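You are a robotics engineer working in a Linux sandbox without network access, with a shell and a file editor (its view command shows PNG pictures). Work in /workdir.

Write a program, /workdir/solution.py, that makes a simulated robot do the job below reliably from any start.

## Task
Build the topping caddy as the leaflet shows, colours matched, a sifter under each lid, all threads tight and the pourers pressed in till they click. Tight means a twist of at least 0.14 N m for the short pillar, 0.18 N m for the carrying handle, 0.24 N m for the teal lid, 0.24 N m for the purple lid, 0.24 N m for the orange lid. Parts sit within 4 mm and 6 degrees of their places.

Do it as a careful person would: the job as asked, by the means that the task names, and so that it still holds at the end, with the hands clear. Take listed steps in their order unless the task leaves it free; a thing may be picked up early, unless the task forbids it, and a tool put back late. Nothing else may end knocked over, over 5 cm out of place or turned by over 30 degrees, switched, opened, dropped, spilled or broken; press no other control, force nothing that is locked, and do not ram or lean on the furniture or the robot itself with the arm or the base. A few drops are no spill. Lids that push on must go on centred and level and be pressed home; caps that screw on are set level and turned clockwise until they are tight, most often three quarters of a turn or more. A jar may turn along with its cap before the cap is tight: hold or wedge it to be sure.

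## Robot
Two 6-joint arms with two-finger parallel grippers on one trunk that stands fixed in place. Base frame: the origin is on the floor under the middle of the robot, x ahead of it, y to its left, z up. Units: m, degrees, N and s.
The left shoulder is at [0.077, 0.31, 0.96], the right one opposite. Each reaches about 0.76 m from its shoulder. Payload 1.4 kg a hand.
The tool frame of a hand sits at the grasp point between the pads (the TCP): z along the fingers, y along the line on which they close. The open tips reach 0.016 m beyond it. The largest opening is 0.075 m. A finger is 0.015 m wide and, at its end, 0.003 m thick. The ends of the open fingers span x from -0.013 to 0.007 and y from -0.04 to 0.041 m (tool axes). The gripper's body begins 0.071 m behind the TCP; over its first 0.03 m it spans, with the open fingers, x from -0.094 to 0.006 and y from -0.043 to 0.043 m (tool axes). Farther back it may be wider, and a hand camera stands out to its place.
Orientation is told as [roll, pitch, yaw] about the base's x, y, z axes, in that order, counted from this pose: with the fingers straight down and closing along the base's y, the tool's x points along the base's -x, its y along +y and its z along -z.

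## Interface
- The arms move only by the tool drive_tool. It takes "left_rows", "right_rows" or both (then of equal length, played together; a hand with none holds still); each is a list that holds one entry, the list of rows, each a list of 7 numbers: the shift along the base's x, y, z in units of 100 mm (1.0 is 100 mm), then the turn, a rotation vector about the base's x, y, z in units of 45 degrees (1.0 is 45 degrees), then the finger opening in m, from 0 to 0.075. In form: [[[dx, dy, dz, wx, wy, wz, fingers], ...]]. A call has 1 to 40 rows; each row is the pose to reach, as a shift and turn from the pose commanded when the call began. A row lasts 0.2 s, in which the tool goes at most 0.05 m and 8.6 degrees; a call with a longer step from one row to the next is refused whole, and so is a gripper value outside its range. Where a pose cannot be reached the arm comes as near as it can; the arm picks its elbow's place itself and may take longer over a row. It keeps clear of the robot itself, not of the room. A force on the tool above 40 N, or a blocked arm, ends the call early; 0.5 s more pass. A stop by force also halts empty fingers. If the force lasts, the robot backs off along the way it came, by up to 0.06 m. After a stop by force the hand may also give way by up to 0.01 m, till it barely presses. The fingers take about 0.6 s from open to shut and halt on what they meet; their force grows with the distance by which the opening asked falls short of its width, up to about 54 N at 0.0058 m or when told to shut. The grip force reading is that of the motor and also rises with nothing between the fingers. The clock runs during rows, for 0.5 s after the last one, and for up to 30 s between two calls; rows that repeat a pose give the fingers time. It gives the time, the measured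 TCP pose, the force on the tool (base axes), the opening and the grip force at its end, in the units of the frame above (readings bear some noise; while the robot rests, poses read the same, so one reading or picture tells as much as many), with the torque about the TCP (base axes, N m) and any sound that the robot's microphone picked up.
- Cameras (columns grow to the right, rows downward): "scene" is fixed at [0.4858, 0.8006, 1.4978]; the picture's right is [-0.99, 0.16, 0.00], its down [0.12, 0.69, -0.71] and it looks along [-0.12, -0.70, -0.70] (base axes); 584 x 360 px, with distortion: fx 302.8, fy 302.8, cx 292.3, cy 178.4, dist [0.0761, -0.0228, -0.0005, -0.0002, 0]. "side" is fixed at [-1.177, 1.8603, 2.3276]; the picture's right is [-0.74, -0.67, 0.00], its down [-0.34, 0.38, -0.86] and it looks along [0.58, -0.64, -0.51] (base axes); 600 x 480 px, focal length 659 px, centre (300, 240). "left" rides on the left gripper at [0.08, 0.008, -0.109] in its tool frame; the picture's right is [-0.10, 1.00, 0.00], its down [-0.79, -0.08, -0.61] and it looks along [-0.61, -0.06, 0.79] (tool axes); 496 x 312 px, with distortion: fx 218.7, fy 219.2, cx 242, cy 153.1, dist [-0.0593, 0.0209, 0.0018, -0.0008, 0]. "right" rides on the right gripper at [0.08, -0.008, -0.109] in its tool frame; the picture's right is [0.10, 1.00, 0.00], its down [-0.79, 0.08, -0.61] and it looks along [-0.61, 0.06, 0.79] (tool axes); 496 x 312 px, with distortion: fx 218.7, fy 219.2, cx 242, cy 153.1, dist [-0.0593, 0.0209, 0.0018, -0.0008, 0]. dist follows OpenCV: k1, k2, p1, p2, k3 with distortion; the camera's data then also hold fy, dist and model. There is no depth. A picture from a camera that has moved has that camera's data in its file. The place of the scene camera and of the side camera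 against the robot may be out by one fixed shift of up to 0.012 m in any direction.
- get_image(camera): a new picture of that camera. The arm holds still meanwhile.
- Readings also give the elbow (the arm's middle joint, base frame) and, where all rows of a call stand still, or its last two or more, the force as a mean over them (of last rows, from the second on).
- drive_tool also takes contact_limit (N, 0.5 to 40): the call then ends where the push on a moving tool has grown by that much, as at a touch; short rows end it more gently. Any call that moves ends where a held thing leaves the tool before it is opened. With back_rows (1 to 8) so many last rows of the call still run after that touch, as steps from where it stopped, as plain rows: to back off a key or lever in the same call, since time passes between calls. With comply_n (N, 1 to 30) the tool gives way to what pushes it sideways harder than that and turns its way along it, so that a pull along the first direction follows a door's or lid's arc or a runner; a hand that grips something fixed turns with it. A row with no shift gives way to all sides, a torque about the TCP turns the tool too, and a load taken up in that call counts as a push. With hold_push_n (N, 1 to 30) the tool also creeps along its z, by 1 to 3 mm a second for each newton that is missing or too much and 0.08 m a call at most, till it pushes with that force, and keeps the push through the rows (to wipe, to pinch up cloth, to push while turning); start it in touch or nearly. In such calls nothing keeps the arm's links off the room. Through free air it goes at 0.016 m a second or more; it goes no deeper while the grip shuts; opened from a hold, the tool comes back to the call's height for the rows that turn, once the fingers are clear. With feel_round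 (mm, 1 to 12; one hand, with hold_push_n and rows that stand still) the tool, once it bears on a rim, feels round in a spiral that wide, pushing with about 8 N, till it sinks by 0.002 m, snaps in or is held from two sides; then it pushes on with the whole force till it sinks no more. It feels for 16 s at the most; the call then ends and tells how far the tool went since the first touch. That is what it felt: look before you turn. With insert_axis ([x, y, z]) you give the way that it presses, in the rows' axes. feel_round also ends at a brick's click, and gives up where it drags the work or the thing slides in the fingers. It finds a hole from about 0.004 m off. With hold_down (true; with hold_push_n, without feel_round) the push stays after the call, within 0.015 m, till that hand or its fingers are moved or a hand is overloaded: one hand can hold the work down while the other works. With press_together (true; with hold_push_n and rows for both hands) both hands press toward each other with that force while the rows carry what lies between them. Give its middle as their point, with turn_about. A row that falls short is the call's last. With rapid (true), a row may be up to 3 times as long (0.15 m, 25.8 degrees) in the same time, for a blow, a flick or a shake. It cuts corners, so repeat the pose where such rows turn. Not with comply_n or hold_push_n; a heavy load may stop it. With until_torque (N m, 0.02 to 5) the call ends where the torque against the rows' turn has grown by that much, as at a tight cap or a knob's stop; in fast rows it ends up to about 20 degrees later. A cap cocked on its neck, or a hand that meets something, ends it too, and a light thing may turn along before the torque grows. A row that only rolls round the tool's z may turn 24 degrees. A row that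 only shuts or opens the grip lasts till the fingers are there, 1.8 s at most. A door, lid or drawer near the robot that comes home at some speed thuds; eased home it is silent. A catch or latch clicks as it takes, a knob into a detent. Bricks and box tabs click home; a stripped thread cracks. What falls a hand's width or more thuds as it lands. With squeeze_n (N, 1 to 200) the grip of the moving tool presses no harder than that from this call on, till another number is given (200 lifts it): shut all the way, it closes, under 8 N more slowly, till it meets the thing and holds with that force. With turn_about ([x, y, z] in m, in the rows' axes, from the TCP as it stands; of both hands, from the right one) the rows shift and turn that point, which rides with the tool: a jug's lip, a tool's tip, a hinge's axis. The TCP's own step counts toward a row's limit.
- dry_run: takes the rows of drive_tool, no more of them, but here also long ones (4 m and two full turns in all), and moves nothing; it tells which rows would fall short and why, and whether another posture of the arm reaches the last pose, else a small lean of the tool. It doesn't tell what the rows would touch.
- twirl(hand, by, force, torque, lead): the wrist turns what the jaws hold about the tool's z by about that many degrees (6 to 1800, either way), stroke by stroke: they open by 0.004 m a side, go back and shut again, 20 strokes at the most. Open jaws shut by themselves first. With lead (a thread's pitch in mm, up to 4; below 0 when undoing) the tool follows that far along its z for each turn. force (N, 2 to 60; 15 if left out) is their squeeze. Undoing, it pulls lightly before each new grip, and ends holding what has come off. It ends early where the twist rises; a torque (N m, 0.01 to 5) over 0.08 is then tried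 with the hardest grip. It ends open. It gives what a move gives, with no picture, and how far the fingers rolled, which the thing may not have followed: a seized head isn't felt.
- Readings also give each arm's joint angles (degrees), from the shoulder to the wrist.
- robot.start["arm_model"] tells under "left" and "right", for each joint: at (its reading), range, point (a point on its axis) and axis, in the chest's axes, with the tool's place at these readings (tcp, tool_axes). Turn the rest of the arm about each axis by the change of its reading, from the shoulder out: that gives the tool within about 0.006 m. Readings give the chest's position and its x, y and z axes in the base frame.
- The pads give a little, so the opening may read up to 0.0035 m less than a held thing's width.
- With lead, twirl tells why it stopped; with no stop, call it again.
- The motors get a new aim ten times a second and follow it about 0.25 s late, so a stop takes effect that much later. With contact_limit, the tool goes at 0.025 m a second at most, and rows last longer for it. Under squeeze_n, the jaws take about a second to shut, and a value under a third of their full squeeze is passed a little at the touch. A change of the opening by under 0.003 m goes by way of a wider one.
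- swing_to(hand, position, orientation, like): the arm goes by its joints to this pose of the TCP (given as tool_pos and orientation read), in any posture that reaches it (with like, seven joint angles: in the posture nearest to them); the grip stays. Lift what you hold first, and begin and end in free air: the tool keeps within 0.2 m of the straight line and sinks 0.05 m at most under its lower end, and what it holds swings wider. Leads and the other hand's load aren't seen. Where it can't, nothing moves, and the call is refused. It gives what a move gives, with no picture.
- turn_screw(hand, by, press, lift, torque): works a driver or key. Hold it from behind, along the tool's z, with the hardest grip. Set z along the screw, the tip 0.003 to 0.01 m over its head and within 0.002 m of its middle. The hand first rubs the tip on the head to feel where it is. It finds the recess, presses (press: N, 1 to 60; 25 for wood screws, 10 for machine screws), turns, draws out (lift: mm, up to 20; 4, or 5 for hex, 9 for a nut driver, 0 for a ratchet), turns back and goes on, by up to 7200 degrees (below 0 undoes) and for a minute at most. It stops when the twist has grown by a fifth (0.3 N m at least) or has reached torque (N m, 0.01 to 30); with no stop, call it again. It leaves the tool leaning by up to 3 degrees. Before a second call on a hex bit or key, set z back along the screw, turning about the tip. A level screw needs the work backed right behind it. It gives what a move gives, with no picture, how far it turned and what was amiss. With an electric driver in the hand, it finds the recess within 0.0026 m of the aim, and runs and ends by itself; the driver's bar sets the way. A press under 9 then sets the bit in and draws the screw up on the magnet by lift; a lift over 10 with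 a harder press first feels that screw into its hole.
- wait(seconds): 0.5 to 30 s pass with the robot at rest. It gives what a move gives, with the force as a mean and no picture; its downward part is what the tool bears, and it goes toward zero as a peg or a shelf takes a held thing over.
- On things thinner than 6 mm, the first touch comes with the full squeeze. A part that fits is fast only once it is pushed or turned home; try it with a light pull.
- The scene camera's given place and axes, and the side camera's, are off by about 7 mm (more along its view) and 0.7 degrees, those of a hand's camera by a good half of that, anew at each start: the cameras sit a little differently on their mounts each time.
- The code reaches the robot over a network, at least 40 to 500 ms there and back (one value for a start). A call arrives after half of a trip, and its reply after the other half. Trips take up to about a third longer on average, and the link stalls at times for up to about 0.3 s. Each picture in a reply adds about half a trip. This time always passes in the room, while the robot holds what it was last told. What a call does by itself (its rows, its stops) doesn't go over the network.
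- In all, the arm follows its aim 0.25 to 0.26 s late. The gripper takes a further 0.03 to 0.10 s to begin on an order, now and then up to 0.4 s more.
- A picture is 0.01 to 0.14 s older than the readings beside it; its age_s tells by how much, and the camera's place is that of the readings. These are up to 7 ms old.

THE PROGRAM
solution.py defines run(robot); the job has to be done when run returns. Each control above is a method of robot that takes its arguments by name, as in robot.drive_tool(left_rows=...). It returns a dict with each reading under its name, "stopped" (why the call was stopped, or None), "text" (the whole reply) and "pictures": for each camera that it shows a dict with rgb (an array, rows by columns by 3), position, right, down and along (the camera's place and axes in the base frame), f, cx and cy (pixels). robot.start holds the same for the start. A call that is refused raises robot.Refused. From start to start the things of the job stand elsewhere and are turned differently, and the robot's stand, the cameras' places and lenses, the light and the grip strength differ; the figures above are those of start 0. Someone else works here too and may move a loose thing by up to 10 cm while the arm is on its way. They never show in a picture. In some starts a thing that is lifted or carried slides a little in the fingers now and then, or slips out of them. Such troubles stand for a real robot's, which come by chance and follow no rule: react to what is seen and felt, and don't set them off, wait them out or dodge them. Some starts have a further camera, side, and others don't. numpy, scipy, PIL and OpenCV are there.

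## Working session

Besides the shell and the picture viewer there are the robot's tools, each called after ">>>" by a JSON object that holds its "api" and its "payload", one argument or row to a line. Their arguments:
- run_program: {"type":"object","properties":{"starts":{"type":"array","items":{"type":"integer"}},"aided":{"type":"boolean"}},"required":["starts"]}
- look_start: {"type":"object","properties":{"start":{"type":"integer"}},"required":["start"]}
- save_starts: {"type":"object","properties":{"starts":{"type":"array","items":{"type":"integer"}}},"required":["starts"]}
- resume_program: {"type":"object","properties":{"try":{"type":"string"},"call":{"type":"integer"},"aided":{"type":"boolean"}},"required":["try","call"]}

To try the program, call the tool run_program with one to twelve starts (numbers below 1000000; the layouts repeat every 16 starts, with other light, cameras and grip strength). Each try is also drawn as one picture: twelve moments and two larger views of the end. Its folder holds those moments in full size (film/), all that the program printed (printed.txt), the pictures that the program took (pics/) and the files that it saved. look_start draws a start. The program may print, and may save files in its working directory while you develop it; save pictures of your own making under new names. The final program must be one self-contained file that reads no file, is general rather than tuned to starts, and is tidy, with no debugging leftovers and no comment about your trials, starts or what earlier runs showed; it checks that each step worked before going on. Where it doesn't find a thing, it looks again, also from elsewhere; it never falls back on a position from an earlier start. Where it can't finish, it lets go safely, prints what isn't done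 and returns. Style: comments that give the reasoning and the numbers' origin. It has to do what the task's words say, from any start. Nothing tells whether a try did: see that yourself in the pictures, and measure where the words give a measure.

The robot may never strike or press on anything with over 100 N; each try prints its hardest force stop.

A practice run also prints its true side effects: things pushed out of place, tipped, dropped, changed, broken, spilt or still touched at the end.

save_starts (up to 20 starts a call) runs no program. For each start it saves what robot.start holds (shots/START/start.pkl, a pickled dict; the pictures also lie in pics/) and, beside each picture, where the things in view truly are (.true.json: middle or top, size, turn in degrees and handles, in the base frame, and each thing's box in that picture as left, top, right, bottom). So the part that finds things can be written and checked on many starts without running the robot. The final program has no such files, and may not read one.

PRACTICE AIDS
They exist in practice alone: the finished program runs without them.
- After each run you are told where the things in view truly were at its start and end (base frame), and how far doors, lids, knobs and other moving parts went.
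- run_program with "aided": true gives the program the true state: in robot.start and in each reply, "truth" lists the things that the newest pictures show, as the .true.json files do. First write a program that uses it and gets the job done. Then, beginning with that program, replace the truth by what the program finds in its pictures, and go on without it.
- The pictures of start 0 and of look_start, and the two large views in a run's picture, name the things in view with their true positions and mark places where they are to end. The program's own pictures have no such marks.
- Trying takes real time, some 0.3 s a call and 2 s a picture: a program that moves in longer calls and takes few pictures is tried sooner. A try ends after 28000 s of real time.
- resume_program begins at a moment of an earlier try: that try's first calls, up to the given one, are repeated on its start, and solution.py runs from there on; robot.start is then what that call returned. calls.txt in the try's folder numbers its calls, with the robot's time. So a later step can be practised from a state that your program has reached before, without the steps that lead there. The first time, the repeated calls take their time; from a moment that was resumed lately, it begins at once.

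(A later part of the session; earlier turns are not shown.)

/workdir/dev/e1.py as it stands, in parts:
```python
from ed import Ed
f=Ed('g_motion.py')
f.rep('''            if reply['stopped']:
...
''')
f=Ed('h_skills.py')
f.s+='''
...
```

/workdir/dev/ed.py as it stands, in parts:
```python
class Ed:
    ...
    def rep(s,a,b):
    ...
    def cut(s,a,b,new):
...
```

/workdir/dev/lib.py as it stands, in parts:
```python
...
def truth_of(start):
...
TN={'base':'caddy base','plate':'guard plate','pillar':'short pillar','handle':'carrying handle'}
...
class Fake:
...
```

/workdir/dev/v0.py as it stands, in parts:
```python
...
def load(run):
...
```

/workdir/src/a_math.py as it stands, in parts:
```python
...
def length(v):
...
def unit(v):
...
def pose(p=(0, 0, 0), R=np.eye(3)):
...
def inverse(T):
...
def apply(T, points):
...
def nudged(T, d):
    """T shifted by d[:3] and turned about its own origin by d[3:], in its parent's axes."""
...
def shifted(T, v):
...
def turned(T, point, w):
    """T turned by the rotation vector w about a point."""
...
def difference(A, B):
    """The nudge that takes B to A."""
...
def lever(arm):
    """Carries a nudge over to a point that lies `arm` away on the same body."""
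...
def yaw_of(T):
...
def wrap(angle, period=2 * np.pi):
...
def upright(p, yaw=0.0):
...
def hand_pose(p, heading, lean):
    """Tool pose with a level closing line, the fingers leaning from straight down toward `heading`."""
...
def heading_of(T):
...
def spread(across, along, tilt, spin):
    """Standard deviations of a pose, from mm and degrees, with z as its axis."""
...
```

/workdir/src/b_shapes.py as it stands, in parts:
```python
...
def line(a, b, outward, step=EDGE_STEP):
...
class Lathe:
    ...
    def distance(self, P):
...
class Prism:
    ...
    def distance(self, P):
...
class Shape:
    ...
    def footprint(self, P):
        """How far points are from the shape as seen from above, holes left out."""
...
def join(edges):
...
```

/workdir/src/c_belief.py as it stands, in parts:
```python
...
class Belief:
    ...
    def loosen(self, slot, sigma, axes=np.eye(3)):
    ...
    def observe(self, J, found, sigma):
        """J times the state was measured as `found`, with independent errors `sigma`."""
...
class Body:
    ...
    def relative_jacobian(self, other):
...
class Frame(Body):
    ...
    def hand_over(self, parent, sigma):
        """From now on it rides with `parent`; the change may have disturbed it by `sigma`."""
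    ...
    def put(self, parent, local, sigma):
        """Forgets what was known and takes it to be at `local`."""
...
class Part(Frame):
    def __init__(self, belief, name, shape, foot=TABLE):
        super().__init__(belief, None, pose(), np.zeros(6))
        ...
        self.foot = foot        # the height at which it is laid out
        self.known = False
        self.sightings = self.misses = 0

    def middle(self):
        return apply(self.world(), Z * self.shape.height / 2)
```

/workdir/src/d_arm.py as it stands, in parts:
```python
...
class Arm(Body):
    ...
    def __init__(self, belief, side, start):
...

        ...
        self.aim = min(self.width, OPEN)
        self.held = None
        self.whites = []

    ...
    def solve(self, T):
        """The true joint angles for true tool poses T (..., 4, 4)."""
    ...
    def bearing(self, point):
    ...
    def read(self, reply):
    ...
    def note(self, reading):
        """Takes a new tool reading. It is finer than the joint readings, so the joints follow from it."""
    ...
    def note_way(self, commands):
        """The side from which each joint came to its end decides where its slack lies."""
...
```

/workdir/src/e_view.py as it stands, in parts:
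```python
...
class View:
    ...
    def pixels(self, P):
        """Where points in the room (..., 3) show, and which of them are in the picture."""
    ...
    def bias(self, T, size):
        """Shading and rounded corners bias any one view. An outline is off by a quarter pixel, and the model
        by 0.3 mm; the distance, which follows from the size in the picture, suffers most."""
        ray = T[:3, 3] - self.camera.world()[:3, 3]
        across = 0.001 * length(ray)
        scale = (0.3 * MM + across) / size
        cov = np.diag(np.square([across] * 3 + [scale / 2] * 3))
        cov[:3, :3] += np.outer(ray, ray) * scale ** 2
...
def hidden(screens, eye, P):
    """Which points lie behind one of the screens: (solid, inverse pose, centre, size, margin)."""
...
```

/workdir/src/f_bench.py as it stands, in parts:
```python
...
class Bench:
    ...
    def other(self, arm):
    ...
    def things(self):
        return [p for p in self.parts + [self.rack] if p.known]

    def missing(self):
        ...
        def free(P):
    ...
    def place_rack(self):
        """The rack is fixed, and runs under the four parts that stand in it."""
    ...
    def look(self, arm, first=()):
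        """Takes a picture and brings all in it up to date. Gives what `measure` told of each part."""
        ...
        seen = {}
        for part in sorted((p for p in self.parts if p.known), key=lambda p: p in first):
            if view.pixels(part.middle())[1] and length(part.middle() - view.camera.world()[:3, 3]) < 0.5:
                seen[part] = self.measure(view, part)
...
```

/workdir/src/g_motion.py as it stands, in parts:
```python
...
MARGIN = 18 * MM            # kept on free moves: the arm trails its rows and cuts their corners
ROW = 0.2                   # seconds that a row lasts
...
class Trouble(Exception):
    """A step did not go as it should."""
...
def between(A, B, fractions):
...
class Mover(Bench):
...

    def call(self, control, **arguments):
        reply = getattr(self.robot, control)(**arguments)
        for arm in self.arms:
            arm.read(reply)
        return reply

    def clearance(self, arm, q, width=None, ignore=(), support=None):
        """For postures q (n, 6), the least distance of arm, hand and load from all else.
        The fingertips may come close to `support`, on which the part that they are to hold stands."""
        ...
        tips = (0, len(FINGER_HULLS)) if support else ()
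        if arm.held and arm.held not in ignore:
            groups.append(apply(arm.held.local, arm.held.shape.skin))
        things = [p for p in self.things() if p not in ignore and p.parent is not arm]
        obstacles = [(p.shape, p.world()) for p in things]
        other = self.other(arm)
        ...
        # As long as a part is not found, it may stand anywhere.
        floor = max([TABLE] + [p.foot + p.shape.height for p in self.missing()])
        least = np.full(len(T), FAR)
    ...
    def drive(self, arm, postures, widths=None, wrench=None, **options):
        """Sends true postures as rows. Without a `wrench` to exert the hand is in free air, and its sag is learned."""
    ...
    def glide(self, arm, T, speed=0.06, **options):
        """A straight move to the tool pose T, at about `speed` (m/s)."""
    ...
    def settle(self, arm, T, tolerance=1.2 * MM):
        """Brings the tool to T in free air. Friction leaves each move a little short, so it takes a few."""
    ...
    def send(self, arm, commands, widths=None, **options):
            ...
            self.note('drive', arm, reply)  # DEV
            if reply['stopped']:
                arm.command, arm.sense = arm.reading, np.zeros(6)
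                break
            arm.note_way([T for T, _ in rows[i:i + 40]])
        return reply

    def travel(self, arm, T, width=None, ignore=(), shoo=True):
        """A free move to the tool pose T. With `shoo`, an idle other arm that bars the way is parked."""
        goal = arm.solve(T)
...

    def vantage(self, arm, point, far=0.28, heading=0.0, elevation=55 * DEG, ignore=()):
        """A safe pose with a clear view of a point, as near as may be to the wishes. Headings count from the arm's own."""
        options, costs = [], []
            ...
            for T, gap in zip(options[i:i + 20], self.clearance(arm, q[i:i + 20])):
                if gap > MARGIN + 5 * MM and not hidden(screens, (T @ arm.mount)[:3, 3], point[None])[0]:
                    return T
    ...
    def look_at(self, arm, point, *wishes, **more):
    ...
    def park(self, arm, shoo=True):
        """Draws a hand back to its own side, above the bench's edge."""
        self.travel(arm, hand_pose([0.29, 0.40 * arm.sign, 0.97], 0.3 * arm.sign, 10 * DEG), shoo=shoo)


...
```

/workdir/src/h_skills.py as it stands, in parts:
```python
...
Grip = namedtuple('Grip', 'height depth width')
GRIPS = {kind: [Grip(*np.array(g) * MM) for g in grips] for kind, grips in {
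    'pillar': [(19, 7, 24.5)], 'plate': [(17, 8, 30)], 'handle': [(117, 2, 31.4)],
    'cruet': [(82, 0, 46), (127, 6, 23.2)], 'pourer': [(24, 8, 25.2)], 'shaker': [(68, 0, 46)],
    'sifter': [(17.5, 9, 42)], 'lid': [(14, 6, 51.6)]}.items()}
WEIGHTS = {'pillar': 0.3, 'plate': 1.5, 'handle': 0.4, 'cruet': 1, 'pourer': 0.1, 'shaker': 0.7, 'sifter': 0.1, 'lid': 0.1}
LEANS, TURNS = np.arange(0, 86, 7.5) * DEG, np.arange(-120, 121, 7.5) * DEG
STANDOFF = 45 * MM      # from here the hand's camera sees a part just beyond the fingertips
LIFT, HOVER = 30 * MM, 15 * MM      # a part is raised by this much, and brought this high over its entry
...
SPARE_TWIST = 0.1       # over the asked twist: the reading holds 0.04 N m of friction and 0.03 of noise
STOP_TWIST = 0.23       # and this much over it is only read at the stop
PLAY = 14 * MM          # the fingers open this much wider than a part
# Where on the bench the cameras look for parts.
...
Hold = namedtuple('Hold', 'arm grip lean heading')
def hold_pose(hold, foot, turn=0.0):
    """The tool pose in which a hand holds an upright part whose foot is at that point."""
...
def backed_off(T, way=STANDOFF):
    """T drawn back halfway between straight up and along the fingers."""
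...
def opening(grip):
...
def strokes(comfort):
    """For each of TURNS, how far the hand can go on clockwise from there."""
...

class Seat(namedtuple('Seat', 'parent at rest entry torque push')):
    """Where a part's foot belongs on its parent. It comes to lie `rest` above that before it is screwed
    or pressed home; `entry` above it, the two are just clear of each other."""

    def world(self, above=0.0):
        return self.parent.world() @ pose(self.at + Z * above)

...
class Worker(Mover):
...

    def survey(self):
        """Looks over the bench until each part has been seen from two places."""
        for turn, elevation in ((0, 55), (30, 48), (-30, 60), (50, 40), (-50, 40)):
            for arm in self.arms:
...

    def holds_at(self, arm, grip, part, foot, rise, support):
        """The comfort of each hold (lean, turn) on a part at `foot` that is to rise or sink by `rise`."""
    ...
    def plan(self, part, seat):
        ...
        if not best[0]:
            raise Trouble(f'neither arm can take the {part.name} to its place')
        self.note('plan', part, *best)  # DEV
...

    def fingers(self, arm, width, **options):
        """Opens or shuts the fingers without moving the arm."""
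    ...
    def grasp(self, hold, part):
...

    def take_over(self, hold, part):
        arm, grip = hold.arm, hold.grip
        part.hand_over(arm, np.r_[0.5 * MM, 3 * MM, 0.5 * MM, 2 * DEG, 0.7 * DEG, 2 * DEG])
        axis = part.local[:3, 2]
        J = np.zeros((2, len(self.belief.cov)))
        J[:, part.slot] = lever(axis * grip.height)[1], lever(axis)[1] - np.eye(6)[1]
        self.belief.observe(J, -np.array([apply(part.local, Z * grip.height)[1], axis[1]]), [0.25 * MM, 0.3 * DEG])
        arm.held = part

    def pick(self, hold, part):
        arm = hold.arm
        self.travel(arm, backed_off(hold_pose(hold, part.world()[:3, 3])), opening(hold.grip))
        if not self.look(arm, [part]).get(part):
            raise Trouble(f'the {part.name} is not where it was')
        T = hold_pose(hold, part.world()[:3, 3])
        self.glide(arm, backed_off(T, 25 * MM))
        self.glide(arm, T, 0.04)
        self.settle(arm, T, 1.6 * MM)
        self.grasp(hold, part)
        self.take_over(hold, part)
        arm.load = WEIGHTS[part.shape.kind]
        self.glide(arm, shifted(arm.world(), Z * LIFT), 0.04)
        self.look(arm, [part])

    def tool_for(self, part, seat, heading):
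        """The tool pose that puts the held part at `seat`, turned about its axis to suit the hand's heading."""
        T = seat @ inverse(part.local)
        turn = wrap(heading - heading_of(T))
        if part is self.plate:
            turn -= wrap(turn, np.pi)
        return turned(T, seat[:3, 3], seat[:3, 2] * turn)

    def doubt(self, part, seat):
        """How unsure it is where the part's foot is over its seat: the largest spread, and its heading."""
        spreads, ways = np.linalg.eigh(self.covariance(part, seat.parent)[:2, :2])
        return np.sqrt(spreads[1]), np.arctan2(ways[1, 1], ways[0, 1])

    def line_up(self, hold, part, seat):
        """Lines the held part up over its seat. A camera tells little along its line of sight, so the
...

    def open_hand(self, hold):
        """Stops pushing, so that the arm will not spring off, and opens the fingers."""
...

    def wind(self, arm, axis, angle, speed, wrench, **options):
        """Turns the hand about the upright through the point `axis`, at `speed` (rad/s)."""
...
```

```bash
cd /workdir/dev; cp -r ../src ../src_v1; cat > ed1.py <<'E'
from ed import Ed
Ed('e_view.py').rep('''by 0.3 mm; the distance, which follows from the size in the picture, suffers most."""''','''by 0.3 mm; the distance, which follows from the size in the picture, suffers most (6 mm for a lid)."""''').rep('''scale = (0.3 * MM + across) / size
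''','''scale = (0.3 * MM + across) / size * (1 + (40 * MM / size) ** 2)
''')
Ed('c_belief.py').rep('''    def middle(self):
        return apply(self.world(), Z * self.shape.height / 2)
''','''    def middle(self):
        return apply(self.world(), Z * self.shape.height / 2)

    def bottom(self):
        """The lowest of the parts that this one is built on, or itself."""
        return self.parent.bottom() if isinstance(self.parent, Part) else self

    def carrier(self):
        return self.bottom().parent
''')
Ed('f_bench.py').rep('''return [p for p in self.parts + [self.rack] if p.known]''','''return [p for p in self.parts + [self.rack] if p.bottom().known]''').rep('''for part in sorted((p for p in self.parts if p.known), key=lambda p: p in first):
            if view.pixels(part.middle())[1] and length(part.middle() - view.camera.world()[:3, 3]) < 0.5:''','''for part in sorted((p for p in self.parts if p.bottom().known), key=lambda p: p in first):
            if part in first or view.pixels(part.middle())[1] and length(part.middle() - view.camera.world()[:3, 3]) < 0.5:''')
e=Ed('g_motion.py')
e.rep('''        if arm.held and arm.held not in ignore:
            groups.append(apply(arm.held.local, arm.held.shape.skin))
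        things = [p for p in self.things() if p not in ignore and p.parent is not arm]
''','''        things = [p for p in self.things() if p not in ignore]
        groups += [apply(inverse(arm.world()) @ p.world(), p.shape.skin) for p in things if p.carrier() is arm]
        things = [p for p in things if p.carrier() is not arm]
''')
e.rep('''floor = max([TABLE] + [p.foot + p.shape.height for p in self.missing()])''','''floor = max([TABLE] + [p.world()[2, 3] + p.shape.height if p.parent else p.foot + p.shape.height
                               for p in self.parts if not p.bottom().known])''')
e.rep('''def vantage(self, arm, point, far=0.28, heading=0.0, elevation=55 * DEG, ignore=()):
        """A safe pose with a clear view of a point, as near as may be to the wishes. Headings count from the arm's own."""''','''def vantage(self, arm, point, far=0.28, heading=0.0, elevation=55 * DEG, ignore=(), radius=0.0):
        """A safe pose with a clear view of a point and of `radius` to each side of it, as near as may be to the
        wishes. Headings count from the arm's own."""''')
e.rep('''if gap > MARGIN + 5 * MM and not hidden(screens, (T @ arm.mount)[:3, 3], point[None])[0]:''','''points = point + np.outer([-radius, 0, radius], T[:3, 1])
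                if gap > MARGIN + 5 * MM and not hidden(screens, (T @ arm.mount)[:3, 3], points).any():''')
e.rep('''        for arm in self.arms:
            arm.read(reply)
        return reply
''','''        for arm in self.arms:
            arm.read(reply)
        self.snaps += any(line.startswith('heard') and 'snap' in line for line in reply['text'].split('\\n'))
        return reply
''')
e.rep('''    def call(self, control''','''    snaps = 0       # how many the microphone has picked up

    def call(self, control''')
e.rep('''            if reply['stopped']:
                arm.command, arm.sense = arm.reading, np.zeros(6)
                break
            arm.note_way([T for T, _ in rows[i:i + 40]])
        return reply
''','''            if reply['stopped']:
                arm.command, arm.sense = arm.reading, np.zeros(6)
                break
            arm.note_way([T for T, _ in rows[i:i + 40]])
        if arm.held and (arm.width < arm.pinch - 6 * MM or 'left the' in (reply['stopped'] or '')):
            raise Trouble(f'the {arm.held.name} slipped out of the fingers')
        return reply
''')
Ed('d_arm.py').rep('''        self.held = None
''','''        self.held, self.pinch = None, 0.0   # the part that it carries, and how wide the fingers stood on it
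''')
e=Ed('h_skills.py')
e.rep("'at rest entry torque push'" if False else "'parent at rest entry torque push'","'parent at rest entry play torque'")
e.rep('''or pressed home; `entry` above it, the two are just clear of each other."""''','''or pressed home; `entry` above it, the two are just clear of each other. It goes in from `play` to the side."""''')
e.rep('''return self.parent.world() @ pose(self.at + Z * above)''','''return (self.parent.world() if self.parent else pose()) @ pose(self.at + Z * above)''')
e.cut('''    def holds_at(''','''    def fingers(''','''    def holds_at(self, arm, grip, part, foot, rise, support, mind_other=False):
        """The comfort of each hold (lean, turn) on a part at `foot` that is to rise or sink by `rise`."""
        T = [hold_pose(Hold(arm, grip, lean, arm.bearing(foot) + turn), foot) for lean in LEANS for turn in TURNS]
        paths = np.array([[S, shifted(S, Z * rise), backed_off(S, STANDOFF / 2), backed_off(S)] for S in T])
        ignore = [part] if mind_other else [part, self.other(arm)]
        score = self.comfort(arm, paths, opening(grip), ignore, support).reshape(len(LEANS), -1)
        return score - (score > 0) * 0.03 * (TURNS / (60 * DEG)) ** 2

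    def rise(self, part):
        """How far a part has to be lifted to be free."""
        return max(LIFT, part.seat.entry + HOVER - part.seat.offset(part)[2]) if part.parent else LIFT

    def plan(self, part, seat):
        """The best holds, for taking a part and for setting it on its seat, and their score. Both have the same lean."""
        best, foot, goal = (0, None, None), part.world()[:3, 3], seat.world()[:3, 3]
        for arm, grip in product(self.arms, GRIPS[part.shape.kind]):
            take = self.holds_at(arm, grip, part, foot, self.rise(part), part.parent or self.rack)
            if take.max() <= 0:
                continue
            give = self.holds_at(arm, grip, part, goal, seat.entry + HOVER, seat.parent)
            for i, lean in enumerate(LEANS):
                pairs, runs = np.minimum(take[i][:, None], give[i]), strokes(give[i])
                turn = arm.bearing(goal) + TURNS - (arm.bearing(foot) + TURNS)[:, None]
                if part is self.plate:      # it has to arrive with its holes over the pockets
                    pairs[np.abs(wrap(turn + yaw_of(part.world()) - yaw_of(seat.world()), np.pi)) > 4 * DEG] = 0
                if seat.torque:             # the thread should catch in the first stroke
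                    pairs = pairs * np.minimum(runs / (90 * DEG), 1) ** 0.5
                a, b = np.unravel_index(pairs.argmax(), pairs.shape)
                score = pairs[a, b] * (1 - 0.15 * ((lean - 25 * DEG) / (55 * DEG)) ** 2)
                if score > best[0]:
                    best = (score, Hold(arm, grip, lean, arm.bearing(foot) + TURNS[a]),
                            Hold(arm, grip, lean, arm.bearing(goal) + TURNS[b]))
        self.note('plan', part, *best)  # DEV
        return best

''')
e.cut('''    def take_over(''','''    def tool_for(''','''    def take_over(self, hold, part):
        """From now on the part rides with the hand, its axis midway between the pads."""
        arm, grip = hold.arm, hold.grip
        part.hand_over(arm, np.r_[0.4 * MM, 3 * MM, 0.4 * MM, 2 * DEG, 0.5 * DEG, 2 * DEG])
        axis = part.local[:3, 2]
        J = np.zeros((2, len(self.belief.cov)))
        J[:, part.slot] = lever(axis * grip.height)[1], lever(axis)[1] - np.eye(6)[1]
        self.belief.observe(J, -np.array([apply(part.local, Z * grip.height)[1], axis[1]]), [0.25 * MM, 0.3 * DEG])
        arm.held, arm.pinch, arm.load = part, arm.width, WEIGHTS[part.shape.kind]

    def allow_slip(self, arm, scale):
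        """A held part may slide along the pads, mostly downward, and swing between them."""
        swing = lever(arm.held.local[:3, 3] - Z * 6 * MM) @ np.r_[0, 0, 0, Y]
        modes = np.array([np.r_[arm.world()[2, :3], 0, 0, 0] * MM, swing * 0.8 * DEG, np.eye(6)[0] * 0.2 * MM, np.eye(6)[2] * 0.2 * MM])
        self.belief.cov[arm.held.slot, arm.held.slot] += scale ** 2 * modes.T @ modes

    def check_held(self, arm):
        """Looks at the held part, and again with more doubt if it is not as it was."""
        self.allow_slip(arm, 1)
        if self.look(arm, [arm.held]).get(arm.held) is False:
            self.allow_slip(arm, 6)
            self.look(arm, [arm.held])

    def pick(self, hold, part):
        arm, rise = hold.arm, self.rise(part)
        self.travel(arm, backed_off(hold_pose(hold, part.world()[:3, 3])), opening(hold.grip))
        if not self.look(arm, [part]).get(part):
            part.known = part.parent is not None
            raise Trouble(f'the {part.name} is not where it was')
        T = hold_pose(hold, part.world()[:3, 3])
        self.glide(arm, backed_off(T, 25 * MM))
        self.glide(arm, T, 0.04)
        self.settle(arm, T, 1.6 * MM)
        self.grasp(hold, part)
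        self.take_over(hold, part)
        self.glide(arm, shifted(arm.world(), Z * rise), 0.04)

''')
e.cut('''    def line_up(''','''    def open_hand(''','''    def line_up(self, hold, part, seat, least_views):
        """Lines the held part up over its seat. A camera tells little along its line of sight, so if need be
        the other hand's camera goes to look across the way that is least sure."""
        arm, watcher = hold.arm, self.other(hold.arm)
        self.check_held(arm)
        point = seat.world(seat.entry + 5 * MM)[:3, 3]
        for views in range(3):
            doubt, way = self.doubt(part, seat)
            self.note('doubt', doubt, way)  # DEV
            if views >= least_views and doubt < seat.play / 2:
                break
            self.look_at(watcher, point, 0.18, way + np.pi / 2 - watcher.bearing(point), 30 * DEG,
                         ignore=[part, seat.parent], radius=min(part.shape.radius, 25 * MM))
        T = self.tool_for(part, seat.world(seat.entry + 4 * MM), hold.heading)
        self.glide(arm, T, 0.03)
        self.settle(arm, T, min(seat.play * 0.7, 1.2 * MM))

    def stir(self, arm, T, radius):
        """Presses lightly while the hand spirals out from T and back, so that a part on a rim finds its hole."""
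        t = np.linspace(0, 1, 38)[1:, None]
        spiral = radius * np.minimum(t / 0.8, (1 - t) / 0.2) * (X * np.cos(8 * np.pi * t) + Y * np.sin(8 * np.pi * t))
        self.drive(arm, arm.solve([shifted(T, v) for v in spiral]), wrench=np.r_[-Z * TOUCH, 0, 0, 0])

    def lower(self, hold, part, seat):
        """Lets the part down in short steps, so that it never bears hard on a rim. True if it got all the way."""
        arm, top = hold.arm, seat.entry + 4 * MM
        for height in np.linspace(top, seat.rest, int((top - seat.rest) / (13 * MM)) + 2)[1:]:
            self.glide(arm, self.tool_for(part, seat.world(height - 3 * MM), hold.heading), 0.025, wrench=np.zeros(6))
            for radius in (3 * MM, 5.5 * MM, None):
                self.note('lowered', arm, part, seat, height)  # DEV
                above = seat.offset(part)[2]
                if above < height + 2.2 * MM:
                    break
                if not radius:
                    return False
                self.stir(arm, self.tool_for(part, seat.world(above - 1.5 * MM), hold.heading), radius)
        return True

    def insert(self, hold, part, seat):
        """Carries the held part to its seat and lets it down there. If it stays on a rim, it is lifted and aimed anew."""
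        arm, watcher = hold.arm, self.other(hold.arm)
        self.travel(arm, self.tool_for(part, seat.world(seat.entry + HOVER), hold.heading))
        for attempt in range(5):
            self.line_up(hold, part, seat, attempt > 0)
            if self.lower(hold, part, seat):
                return self.park(watcher)
            self.glide(arm, self.tool_for(part, seat.world(seat.entry + 8 * MM), hold.heading), 0.03)
            self.belief.loosen(part.slot, spread(1, 1, 0.5, 0.5))
            self.belief.loosen(seat.parent.slot, spread(1, 0.1, 0.1, 0.3))
        raise Trouble(f'the {part.name} does not go in')

''')
e.cut('''    def wind(''',None,'''    def wind(self, arm, axis, angle, speed, wrench, lead_in=0, **options):
        """Turns the hand about the upright through the point `axis`, at `speed` (rad/s), after `lead_in` rows at rest."""
        n = int(abs(angle) / (speed * ROW)) + 1
        poses = [turned(arm.world(), axis, Z * angle * t) for t in np.r_[[0] * lead_in, np.arange(1, n + 1) / n, 1, 1]]
        return self.drive(arm, arm.solve(poses), wrench=wrench, **options)

    def stroke(self, hold, part):
        """The hold from which the hand can turn the seated part farthest, and the heading at which it ends."""
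        arm, foot = hold.arm, part.world()[:3, 3]
        comfort = self.holds_at(arm, hold.grip, part, foot, 0, part.parent)
        runs = np.minimum([strokes(row) for row in comfort], 135 * DEG)
        i, k = np.unravel_index(np.argmax(runs - 0.5 * np.abs(LEANS - hold.lean)[:, None] - 0.05 * np.abs(TURNS - runs / 2)), runs.shape)
        if not runs[i, k]:
            raise Trouble(f'there is no room to turn the {part.name}')
        start = arm.bearing(foot) + TURNS[k]
        return hold._replace(lean=LEANS[i], heading=start), start - runs[i, k]

    def feel(self, hold, part):
        """The soft arm gives way to a seated part until the pads are centred on it, which tells where its axis is."""
        arm, up = hold.arm, part.world()[:3, 2] * hold.grip.height
        across, way = arm.world()[:3, 1], part.world()[:3, 3] + up - arm.world()[:3, 3]
        self.belief.loosen((part.parent if part.shape.kind == 'lid' else self.base).slot, spread(0.5, 0, 0, 0.2))
        J = across @ (lever(up) @ part.relative_jacobian(arm))[:3]
        self.belief.observe(J[None], np.array([-way @ across]), [0.5 * MM])
        self.note('feel', way @ across)  # DEV

    def regrip(self, hold, part):
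        arm = hold.arm
        self.open_hand(hold)
        self.glide(arm, hold_pose(hold, part.world()[:3, 3]), 0.09)
        self.grasp(hold, part)
        self.feel(hold, part)

    def tighten(self, arm, part, end):
        """Turns on in short steps till the thread is at its stop. False if it still runs or the stroke ends."""
        twist, firm, begun = 0.0, 0, heading_of(arm.world())
        while wrap(heading_of(arm.world()) - end) > 0 and wrap(begun - heading_of(arm.world())) < 60 * DEG:
            reply = self.wind(arm, part.world()[:3, 3], -6 * DEG, 20 * DEG, np.r_[0, 0, 0, 0, 0, -max(twist, 0)])
            twist = reply[arm.side + '_ft_torque'][2]
            self.note('twist', arm, part, twist)  # DEV
            firm += twist > part.seat.torque + SPARE_TWIST
            if twist > part.seat.torque + STOP_TWIST or firm > 4:
                return True
        return False

    def engage(self, hold, part, seat):
        """The held part rests on its thread, which from here on tells where it is. Gives the heading up to
        which the hand can turn it as it is held."""
        arm, foot = hold.arm, seat.world()[:3, 3]
        part.put(seat.parent, pose(seat.at + Z * seat.rest / 2), spread(0.3, 1, 0.3, 15))   # it sinks by `rest` on the way
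        part.seat, arm.held = seat, None
        self.feel(hold, part)
        comfort = self.holds_at(arm, hold.grip, part, foot, 0, seat.parent)[np.argmin(np.abs(LEANS - hold.lean))]
        return hold.heading - strokes(comfort)[np.argmin(np.abs(TURNS + arm.bearing(foot) - hold.heading))]

    def screw(self, hold, part, end, next_stroke, push=TOUCH):
        """Turns a part clockwise, stroke by stroke, until it is tight. The first stroke ends at the heading `end`."""
        arm = hold.arm
        for _ in range(40):
            while wrap(heading_of(arm.world()) - end) > 8 * DEG:
                reply = self.wind(arm, part.world()[:3, 3], wrap(end - heading_of(arm.world())), 30 * DEG,
                                  np.r_[0, 0, -push, 0, 0, 0], until_torque=0.2)
                self.note('stroke', arm, part)  # DEV
                self.feel(hold, part)
                if not reply['stopped']:
                    break
                if self.tighten(arm, part, end):
                    part.put(part.parent, pose(part.seat.at), spread(0.3, 0.3, 0.3, 15))
                    return hold
            hold, end = next_stroke
            self.regrip(hold, part)
        raise Trouble(f'the {part.name} does not get tight')

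    def leave(self, hold, part, seat):
        """Lets go of a seated part, draws back and looks at it."""
        arm, held = hold.arm, hold.arm.held
        if held:
            held.hand_over(seat.parent, spread(1, 0.5, 1, 2))
            held.seat, arm.held = seat, None
        self.open_hand(hold)
        self.belief.loosen(self.base.slot, spread(1, 0, 0, 0.5))
        self.glide(arm, backed_off(arm.world()))
        return self.look(arm, [part]).get(part)
''')
e.rep('''PLAY = 14 * MM ''','''TOUCH = 1.5             # N: enough to keep a part down on its seat, too little to shift the base
PLAY = 14 * MM ''')
e.rep('''    def survey(self):
        """Looks over the bench until each part has been seen from two places."""
''','''    def survey(self):
        """Looks over the bench until each part has been seen from two places."""
''')
Ed('c_belief.py').rep('''        self.known = False
''','''        self.seat = None        # once it is built in
        self.known = False
''')
Ed('g_motion.py').rep('''        self.travel(arm, hand_pose([0.29, 0.40 * arm.sign, 0.97], 0.3 * arm.sign, 10 * DEG), shoo=shoo)
''','''        T = hand_pose([0.29, 0.40 * arm.sign, 0.97], 0.3 * arm.sign, 10 * DEG)
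        if length(T[:3, 3] - arm.world()[:3, 3]) > 0.02:
            self.travel(arm, T, shoo=shoo)
''')
E
PYTHONPATH=. python3 ed1.py
cat > ../src/i_job.py <<'E'


# ----------------------------------------------------------------------- job

# Where the base is drawn to (x, y, turn). There both arms reach every pocket, with room to turn the lids.
WORK_PLACE = np.array([0.43, -0.03, -103 * DEG])
SLIDE = 3.0             # N that it takes to slide the base while the hand bears half of its 5 N weight
LID_PUSH = np.array([4.0, 9.0])     # N along the fingers and down: then a shaker stays put while its thread runs
LID_RUN = 680 * DEG     # how far a lid turns before it is snug
FOOT_GRIP = Grip(16 * MM, 6 * MM, 45.4 * MM)    # so low on a shaker, one hand leaves the other room at the lid
# Headings of the hand at the lid, counted from that of the hand at the foot, between which they stay 10 mm apart.
FACING = np.array([212, 148]) * DEG
Meeting = namedtuple('Meeting', 'foot heading lean')


def seat_mm(parent, at, rest, entry, play, torque=0.0):
    return Seat(parent, np.array(at) * MM, rest * MM, entry * MM, play * MM, torque)


class Job(Worker):
    """The leaflet's steps, in its order."""

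    def pocket(self, colour):
        """A jar is aimed midway between its pocket and the plate's hole over it."""
        pocket = np.r_[POCKETS[colour], POCKET_FLOOR] * MM
        holes = apply(self.plate.local, np.c_[HOLES, np.zeros(len(HOLES))])[:, :2]
        hole = holes[np.linalg.norm(holes - pocket[:2], axis=1).argmin()]
        return seat_mm(self.base, np.r_[(pocket[:2] + hole) / 2, pocket[2]] / MM, 0, 43, 3)

    def steps(self):
        """Each step as (part, what gives its seat, what is done once it lies there). Heights are in mm, from
        the parts' models; the twists are those that the task asks for."""
        def on(*seat):
            return lambda: seat_mm(*seat)

        # The middle jar of a row goes in first, while there is room on both sides of it.
        oils, spices = ('red', 'green', 'yellow'), ('purple', 'orange', 'teal')
        yield self.pillar, on(self.base, (0, 0, 24.3), 4, 10, 1.2, 0.14), self.screw_pillar
        yield self.plate, on(self.base, (0, 0, 50.3), 0, 31, 1.6), None
        yield self.handle, on(self.plate, (0, 0, 22), 4, 9, 1.2, 0.18), self.screw_handle
        for c in oils:
            yield self.cruets[c], lambda c=c: self.pocket(c), None
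        for c in oils:
            yield self.pourers[c], on(self.cruets[c], (0, 0, 120.6), 9, 14, 2), self.press
        for c in spices:
            yield self.shakers[c], lambda c=c: self.pocket(c), None
        for c, sifter in zip(spices, self.sifters):
            yield sifter, on(self.shakers[c], (0, 0, 79.4), 0, 8, 1.6), None
        for c in spices:
            yield self.lids[c], on(self.shakers[c], (0, 0, 80), 3.5, 18, 1.6, 0.24), self.close_shaker

    def work_place(self):
        """The pose for the base that is near WORK_PLACE, clear of all else, and reached by a straight slide."""
        now = self.base.world()
        others = np.vstack([apply(p.world(), p.shape.skin) for p in self.things() if p.bottom() is not self.base])

        def gap(T):
            return BASE.footprint(apply(inverse(T), others)).min()

        options = []
        for offset in product(np.arange(-30, 61, 10) * MM, np.arange(-40, 71, 10) * MM, np.arange(-8, 13, 4) * DEG):
            x, y, yaw = WORK_PLACE + offset
            # Turned counter-clockwise by its pillar, the base would come unscrewed.
            yaw = yaw_of(now) + min(wrap(yaw - yaw_of(now)), 0)
            T = upright([x, y, TABLE], yaw)
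            miss = (np.array([x, y, wrap(yaw)]) - WORK_PLACE) / [25 * MM, 35 * MM, 12 * DEG]
            options.append((miss @ miss + (max(25 * MM - gap(T), 0) / (10 * MM)) ** 2, T))
        for _, T in sorted(options, key=lambda option: option[0]):
            if min(gap(S) for S in between(now, T, np.linspace(0, 1, 16)[1:])) > min(gap(now) - MM, 8 * MM):
                return T
        return now

    def draw_closer(self, hold):
        """Slides the base to its work place by the pillar. Gives the hold that the hand ends in."""
        arm, goal = hold.arm, self.work_place()
        turn = wrap(yaw_of(goal) - yaw_of(self.base.world()))
        feet = apply(np.array(self.base.world()), self.pillar.seat.at), apply(goal, self.pillar.seat.at)
        holds = [hold._replace(lean=lean, heading=arm.bearing(feet[0]) + t) for lean in LEANS[:8] for t in TURNS]
        paths = np.array([between(hold_pose(h, feet[0]), hold_pose(h, feet[1], turn), np.linspace(0, 1, 4)) for h in holds])
        score = self.comfort(arm, paths, hold.grip.width, [self.other(arm), self.base, self.pillar], None)
        hold = holds[np.argmax(score - [0.1 * abs(h.lean - hold.lean) + 0.1 * abs(wrap(h.heading - heading_of(arm.world()))) for h in holds])]
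        self.regrip(hold, self.pillar)
        for _ in range(4):
            base, before = self.base.world(), arm.world()
            d = difference(goal, base)
            self.note('drag', d)  # DEV
            if length(d[:2]) < 4 * MM and d[5] > -2.5 * DEG:
                break
            d[5] = min(d[5], 0)
            # Sliding and turning share the friction, which acts about 80 mm from the middle.
            way = unit(np.r_[d[:2], 0.08 * d[5]]) * SLIDE
            self.glide(arm, nudged(base, d) @ inverse(base) @ before, 0.04, wrench=np.r_[way[:2], 2.5, 0, 0, 0.08 * way[2]])
            self.glide(arm, arm.world(), wrench=np.zeros(6))
            moved = arm.world() @ inverse(before) @ base
            middle = apply(moved, self.pillar.seat.at + Z * hold.grip.height)
            self.base.put(None, upright(np.r_[middle[:2], TABLE], yaw_of(moved)), spread(3, 0.3, 0.2, 3))
            if not self.look(arm, [self.base]).get(self.base):
                raise Trouble('the base did not follow the hand')
        return hold._replace(heading=heading_of(arm.world()))

    def screw_pillar(self, hold, pillar, seat):
        hold = self.screw(hold, pillar, self.engage(hold, pillar, seat), self.stroke(hold, pillar))
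        hold = self.draw_closer(hold)
        # The slide may have eased the pillar off its stop, and then the handle would turn it with the plate.
        hold, end = self.stroke(hold, pillar)
        self.regrip(hold, pillar)
        if not self.tighten(hold.arm, pillar, end):
            raise Trouble('the pillar came loose')
        self.belief.loosen(self.base.slot, spread(1, 0, 0, 3))
        return hold

    def screw_handle(self, hold, handle, seat):
        hold = self.screw(hold, handle, self.engage(hold, handle, seat), self.stroke(hold, handle))
        for part in (self.base, self.plate):
            self.belief.loosen(part.slot, spread(0.3, 0, 0, 2))
        return hold

    def press(self, hold, pourer, seat):
        """Presses a pourer in, harder and harder till it has snapped, and once more."""
        arm = hold.arm
        for push in (3, 6, 9, 12):
            snapped = self.snaps > self.snaps_before
            self.drive(arm, arm.solve([arm.world()] * 3), wrench=np.r_[0, 0, -push, 0, 0, 0])
            self.note('press', arm, pourer, seat, push)  # DEV
            if snapped:
                pourer.put(seat.parent, pose(seat.at), spread(0.3, 0.3, 0.5, 2))
                pourer.seat, arm.held = seat, None
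                return hold
        raise Trouble(f'the {pourer.name} does not snap in')

    def run_down(self, hold, lid, end):
        """Runs a lid down its thread while the shaker stands in its pocket."""
        arm, next_stroke, run = hold.arm, self.stroke(hold, lid), 0.0
        for _ in range(40):
            begun = heading_of(arm.world())
            if wrap(begun - end) > 8 * DEG:
                ahead = rot(Z * (begun + wrap(end - begun) / 2)) @ X
                self.wind(arm, lid.world()[:3, 3], wrap(end - begun), 35 * DEG, np.r_[LID_PUSH @ [ahead, -Z], 0, 0, 0], 2)
                self.note('stroke', arm, lid)  # DEV
                run += wrap(begun - heading_of(arm.world()))
            if run > LID_RUN:
                break
            hold, end = next_stroke
            self.regrip(hold, lid)
        return hold

    def meeting(self, hold, shaker):
        """Where the shaker can hang by its lid, as low as may be, for the other hand to take it by the foot."""
        arm, helper = hold.arm, self.other(hold.arm)
        options = [Meeting(np.array([x, y, TABLE + z]), -helper.sign * heading * DEG, lean * DEG) for z, lean, heading, x, y in product(
            (0.10, 0.13, 0.16, 0.20, 0.25), (90, 85), (90, 80, 100, 70), (0.33, 0.36, 0.39, 0.42), (-0.05, 0, 0.04, 0.08, 0.12))]
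        ignore = [p for p in self.parts if p is shaker or p.parent is shaker] + [arm, helper]
        low = [hold_pose(Hold(helper, FOOT_GRIP, m.lean, m.heading), m.foot) for m in options]
        score = self.comfort(helper, np.array([[T, shifted(T, -STANDOFF * T[:3, 2])] for T in low]), opening(FOOT_GRIP), ignore, None)
        high = [[hold_pose(hold._replace(heading=m.heading + f), m.foot + Z * 80 * MM) for f in FACING] for m in options]
        score = np.minimum(score, self.comfort(arm, np.array(high), opening(hold.grip), ignore, None))
        for p in self.things():
            if p not in ignore:
                gaps = p.shape.distance(apply(inverse(p.world()), np.array([m.foot for m in options]))) - shaker.shape.radius
                score = np.minimum(score, gaps / MARGIN)
        best = np.argmax(score - [m.foot[2] + 0.5 * abs(m.lean - np.pi / 2) for m in options])
        self.note('meeting', score[best], options[best])  # DEV
        if score[best] <= 0:
            raise Trouble(f'there is no room for both hands on the {shaker.name}')
        return options[best]

    def close_shaker(self, hold, lid, seat):
        """A shaker spins in its pocket long before its lid is tight, and there is no room there for a second hand.
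        So the lid is run down in place, and the shaker is lifted out for the last twist and put back."""
        shaker, pocket = seat.parent, seat.parent.seat
        self.parts = [p for p in self.parts if p.parent is not shaker]     # the sifter is out of sight now
        hold = self.run_down(hold, lid, self.engage(hold, lid, seat))
        lid.put(shaker, pose(seat.at), spread(0.3, 0.5, 0.3, 15))
        self.checkpoint('snug', hold)  # DEV
        return self.tighten_aloft(hold, lid)

    def tighten_aloft(self, hold, lid):
        arm, helper, shaker = hold.arm, self.other(hold.arm), lid.parent
        pocket, rise = shaker.seat, self.rise(shaker)
        comfort = self.holds_at(arm, hold.grip, lid, lid.world()[:3, 3], rise, shaker)
        i, k = np.unravel_index(np.argmax(comfort - 0.3 * np.abs(LEANS - hold.lean)[:, None]), comfort.shape)
        home = hold._replace(lean=LEANS[i], heading=arm.bearing(lid.world()[:3, 3]) + TURNS[k])
        whole = home._replace(grip=hold.grip._replace(height=hold.grip.height + lid.seat.at[2]))
        meeting = self.meeting(home, shaker)
        self.regrip(home, lid)
        self.take_over(whole, shaker)
        self.glide(arm, shifted(arm.world(), Z * rise), 0.03)
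        self.check_held(arm)
        first, end = home._replace(heading=meeting.heading + FACING[0]), meeting.heading + FACING[1]
        self.travel(arm, self.tool_for(shaker, pose(meeting.foot), first.heading))

        low = Hold(helper, FOOT_GRIP, meeting.lean, meeting.heading)
        T = hold_pose(low, shaker.world()[:3, 3])
        self.travel(helper, shifted(T, -STANDOFF * T[:3, 2]), opening(FOOT_GRIP))
        if not self.look(helper, [shaker]).get(shaker):
            raise Trouble(f'the {shaker.name} does not hang from its lid')
        T = hold_pose(low, shaker.world()[:3, 3])
        self.glide(helper, T, 0.04)
        self.settle(helper, T)
        self.grasp(low, shaker)
        self.take_over(low, shaker)
        arm.held, arm.load = None, 0.0
        self.checkpoint('both', (first, end, whole, low))  # DEV
        self.screw(first, lid, end, (first, end), 0.0)
        self.glide(arm, arm.world(), wrench=np.zeros(6))
        self.take_over(whole, shaker)
        helper.held = None
        self.open_hand(low)
        self.glide(helper, shifted(helper.world(), -STANDOFF * helper.world()[:3, 2]))
        self.look(helper, [shaker])
        self.park(helper)
        self.insert(whole, shaker, pocket)
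        return whole

    def fit(self, part, seat, finish):
        score, take, give = self.plan(part, seat)
        if not score:
            raise Trouble(f'neither arm can take the {part.name} to its place')
        self.pick(take, part)
        self.snaps_before = self.snaps
        self.insert(give, part, seat)
        self.checkpoint('in', give)  # DEV
        if finish:
            give = finish(give, part, seat)
        self.leave(give, part, give.arm.held.seat if finish and give.arm.held else seat)

    def checkpoint(self, *what):  # DEV
        pass  # DEV
E
cat > virt.py <<'E'
# virtual execution of the plan on the true layouts
from lib import *
import sys,time
def setup(n):
    s0=pickle.load(open('/workdir/shots/0/start.pkl','rb')); r=Fake(); r.start=s0; b=Job(r); truth=truth_of(n); sift=[t for t in truth if t['name']=='sifter insert']
    for p in b.parts:
        c=[t for t in truth if t['name']==TN.get(p.name,p.name)]
        t=c[0] if c else (sift.pop() if 'sifter' in p.name and sift else None)
        if t is None: print('no truth',p.name); p.local=pose([3,3,.74])
        else: p.local=upright([*t['centre'][:2],p.foot],t['yaw']*DEG)
        p.known=True; p.sightings=3
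    b.place_rack(); return b
if __name__=='__main__':
  for n in map(int,sys.argv[1:]):
    b=setup(n); t0=time.time(); out=[]
    for part,seat,fin in b.steps():
        seat=seat(); s,take,give=b.plan(part,seat)
        o='%s%s %.1f'%(part.name[0] if ' ' in part.name else '',part.shape.kind[:3],s)+(' %s%d'%(take.arm.side[0].upper(),take.lean/DEG) if s else ' XXX')
        part.parent,part.local,part.seat=seat.parent,pose(seat.at),seat
        if part is b.pillar:
            T=b.work_place(); b.base.local=T; o+=' (%.2f %.2f %.0f)'%(*T[:2,3],yaw_of(T)/DEG)
        if part.shape.kind=='lid' and s:
            try:
                h,e=b.stroke(give,part); o+=' s%d/%d'%(h.lean/DEG,(h.heading-e)/DEG)
                b.note=lambda w,*a: w=='meeting' and out.append('M%.1f %s %d %d'%(a[0],(a[1].foot*100).round().astype(int),a[1].heading/DEG,a[1].lean/DEG))
                b.meeting(h,seat.parent)
            except Trouble as x: o+=str(x)
        out.append(o)
    print(n,'%.0fs'%(time.time()-t0),' | '.join(out),flush=True)
E
(python3 virt.py 0 1 2 3 4 5 6 7 > /tmp/va.txt 2>&1 &  python3 virt.py 8 9 10 11 12 13 14 15 > /tmp/vb.txt 2>&1; wait); cat /tmp/va.txt /tmp/vb.txt
```

```text
no truth orange lid
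no truth purple lid
no truth teal lid
0 9s pil 1.0 L22 (0.41 0.02 -103) | pla 0.8 L29 | han 1.0 R29 | rcru 0.7 R52 | gcru 0.7 R75 | ycru 1.0 R29 | rpou 1.0 R22 | gpou 1.0 R37 | ypou 1.0 R22 | psha 0.8 L59 | osha 0.8 R59 | tsha 0.8 L59 | ssif 1.0 L37 | ssif 1.0 L22 | ssif 1.0 L29 | plid 0.0 XXX | olid 0.0 XXX | tlid 0.0 XXX
no truth orange lid
no truth purple lid
no truth teal lid
1 10s pil 1.0 L22 (0.41 0.02 -103) | pla 0.9 L29 | han 1.0 R29 | rcru 0.7 R52 | gcru 1.0 R37 | ycru 1.0 R52 | rpou 1.0 R22 | gpou 1.0 R37 | ypou 1.0 R22 | psha 0.8 L59 | osha 0.8 R59 | tsha 0.8 L59 | ssif 1.0 L37 | ssif 1.0 L22 | ssif 1.0 L29 | plid 0.0 XXX | olid 0.0 XXX | tlid 0.0 XXX
no truth orange lid
no truth purple lid
no truth teal lid
2 9s pil 1.0 L22 (0.41 0.01 -106) | pla 0.9 L22 | han 1.0 R22 | rcru 0.7 R52 | gcru 1.0 R29 | ycru 1.0 R37 | rpou 1.0 R22 | gpou 1.0 R37 | ypou 1.0 R22 | psha 0.8 L59 | osha 0.8 R59 | tsha 0.8 L59 | ssif 1.0 L37 | ssif 1.0 L22 | ssif 1.0 L29 | plid 0.0 XXX | olid 0.0 XXX | tlid 0.0 XXX
no truth orange lid
no truth purple lid
no truth teal lid
3 10s pil 1.0 L29 (0.48 0.04 -99) | pla 0.9 L29 | han 1.0 R37 | rcru 0.7 R67 | gcru 0.7 R75 | ycru 1.0 R37 | rpou 0.5 R52 | gpou 0.8 R45 | ypou 1.0 R22 | psha 0.8 L59 | osha 0.8 R59 | tsha 0.8 L59 | ssif 1.0 L37 | ssif 1.0 L22 | ssif 1.0 L29 | plid 0.0 XXX | olid 0.0 XXX | tlid 0.0 XXX
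no truth orange lid
no truth purple lid
no truth teal lid
4 9s pil 1.0 L22 (0.42 0.01 -107) | pla 0.9 L29 | han 1.0 R29 | rcru 0.7 R67 | gcru 1.0 R37 | ycru 1.0 R52 | rpou 1.0 R22 | gpou 1.0 R37 | ypou 1.0 R22 | psha 0.8 L59 | osha 0.8 R59 | tsha 0.8 L59 | ssif 1.0 L37 | ssif 1.0 L22 | ssif 1.0 L29 | plid 0.0 XXX | olid 0.0 XXX | tlid 0.0 XXX
no truth orange lid
no truth purple lid
no truth teal lid
5 10s pil 1.0 L29 (0.55 0.11 -94) | pla 0.8 L45 | han 0.9 R67 | rcru 0.5 R75 | gcru 0.9 L75 | ycru 1.0 R45 | rpou 0.2 L37 | gpou 0.1 L52 | ypou 1.0 R45 | psha 0.8 L59 | osha 0.8 R59 | tsha 0.8 L59 | ssif 1.0 L37 | ssif 1.0 L22 | ssif 1.0 L29 | plid 0.0 XXX | olid 0.0 XXX | tlid 0.0 XXX
no truth orange lid
no truth purple lid
no truth teal lid
6 10s pil 1.0 L22 (0.42 0.02 -107) | pla 0.9 L29 | han 1.0 R29 | rcru 0.7 R52 | gcru 1.0 R37 | ycru 1.0 R45 | rpou 0.8 R22 | gpou 1.0 R37 | ypou 1.0 R22 | psha 0.8 L59 | osha 0.8 L59 | tsha 0.8 L59 | ssif 1.0 L37 | ssif 1.0 L22 | ssif 1.0 L29 | plid 0.0 XXX | olid 0.0 XXX | tlid 0.0 XXX
no truth orange lid
no truth purple lid
no truth teal lid
7 11s pil 1.0 L29 (0.43 0.04 -107) | pla 0.9 L29 | han 1.0 R29 | rcru 0.7 R52 | gcru 0.7 R75 | ycru 1.0 R37 | rpou 0.7 R52 | gpou 1.0 R45 | ypou 1.0 R22 | psha 0.8 L59 | osha 0.8 R59 | tsha 0.8 L59 | ssif 1.0 L37 | ssif 1.0 L22 | ssif 1.0 L29 | plid 0.0 XXX | olid 0.0 XXX | tlid 0.0 XXX
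no truth orange lid
no truth purple lid
no truth teal lid
8 10s pil 1.0 L22 (0.41 0.00 -110) | pla 0.9 L22 | han 1.0 R22 | rcru 0.7 R52 | gcru 0.9 R52 | ycru 1.0 R37 | rpou 1.0 R22 | gpou 1.0 R29 | ypou 1.0 R22 | psha 0.8 L59 | osha 0.8 R59 | tsha 0.8 L59 | ssif 1.0 L37 | ssif 1.0 L22 | ssif 1.0 L29 | plid 0.0 XXX | olid 0.0 XXX | tlid 0.0 XXX
no truth orange lid
no truth purple lid
no truth teal lid
9 10s pil 1.0 L29 (0.44 -0.01 -103) | pla 0.9 L29 | han 1.0 R29 | rcru 0.7 R67 | gcru 1.0 R37 | ycru 1.0 R45 | rpou 1.0 R22 | gpou 1.0 R37 | ypou 1.0 R22 | psha 0.8 L59 | osha 0.8 R59 | tsha 0.8 L59 | ssif 1.0 L37 | ssif 1.0 L22 | ssif 1.0 L29 | plid 0.0 XXX | olid 0.0 XXX | tlid 0.0 XXX
no truth orange lid
no truth purple lid
no truth teal lid
10 9s pil 1.0 L29 (0.42 -0.02 -103) | pla 0.9 L29 | han 1.0 R29 | rcru 0.7 R52 | gcru 1.0 R29 | ycru 1.0 R37 | rpou 1.0 R22 | gpou 1.0 R29 | ypou 1.0 R22 | psha 0.8 L59 | osha 0.8 R59 | tsha 0.8 L59 | ssif 1.0 L37 | ssif 1.0 L22 | ssif 1.0 L29 | plid 0.0 XXX | olid 0.0 XXX | tlid 0.0 XXX
no truth orange lid
no truth purple lid
no truth teal lid
11 10s pil 1.0 L22 (0.41 0.02 -103) | pla 0.9 L14 | han 1.0 R29 | rcru 0.6 R75 | gcru 1.0 R37 | ycru 1.0 R52 | rpou 1.0 R22 | gpou 1.0 R37 | ypou 1.0 R22 | psha 0.8 L59 | osha 0.8 R59 | tsha 0.8 L59 | ssif 1.0 L37 | ssif 1.0 L22 | ssif 1.0 L29 | plid 0.0 XXX | olid 0.0 XXX | tlid 0.0 XXX
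no truth orange lid
no truth purple lid
no truth teal lid
12 9s pil 1.0 L22 (0.41 0.01 -103) | pla 0.9 L22 | han 1.0 R22 | rcru 0.7 R52 | gcru 1.0 R37 | ycru 1.0 R52 | rpou 1.0 R22 | gpou 1.0 R37 | ypou 1.0 R22 | psha 0.8 L59 | osha 0.8 R59 | tsha 0.8 L59 | ssif 1.0 L37 | ssif 1.0 L22 | ssif 1.0 L29 | plid 0.0 XXX | olid 0.0 XXX | tlid 0.0 XXX
no truth orange lid
no truth purple lid
no truth teal lid
13 9s pil 1.0 L22 (0.42 0.03 -103) | pla 0.9 L22 | han 1.0 R29 | rcru 0.7 R52 | gcru 0.8 R67 | ycru 1.0 R52 | rpou 0.7 R52 | gpou 1.0 R37 | ypou 1.0 R22 | psha 0.8 L59 | osha 0.8 L59 | tsha 0.8 L59 | ssif 1.0 L37 | ssif 1.0 L22 | ssif 1.0 L29 | plid 0.0 XXX | olid 0.0 XXX | tlid 0.0 XXX
no truth orange lid
no truth purple lid
no truth teal lid
14 10s pil 1.0 L22 (0.41 0.01 -103) | pla 0.9 L14 | han 1.0 R22 | rcru 0.7 R52 | gcru 0.9 R59 | ycru 1.0 R45 | rpou 1.0 R22 | gpou 1.0 R37 | ypou 1.0 R22 | psha 0.8 L59 | osha 0.8 R59 | tsha 0.8 L59 | ssif 1.0 L37 | ssif 1.0 L22 | ssif 1.0 L29 | plid 0.0 XXX | olid 0.0 XXX | tlid 0.0 XXX
no truth orange lid
no truth purple lid
no truth teal lid
15 10s pil 1.0 L22 (0.43 0.04 -111) | pla 0.9 L29 | han 1.0 R29 | rcru 0.7 R52 | gcru 0.7 R75 | ycru 1.0 R29 | rpou 0.8 R52 | gpou 1.0 R45 | ypou 1.0 R22 | psha 0.8 L59 | osha 0.8 R59 | tsha 0.8 L59 | ssif 1.0 L37 | ssif 1.0 L22 | ssif 1.0 L29 | plid 0.0 XXX | olid 0.0 XXX | tlid 0.0 XXX
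```

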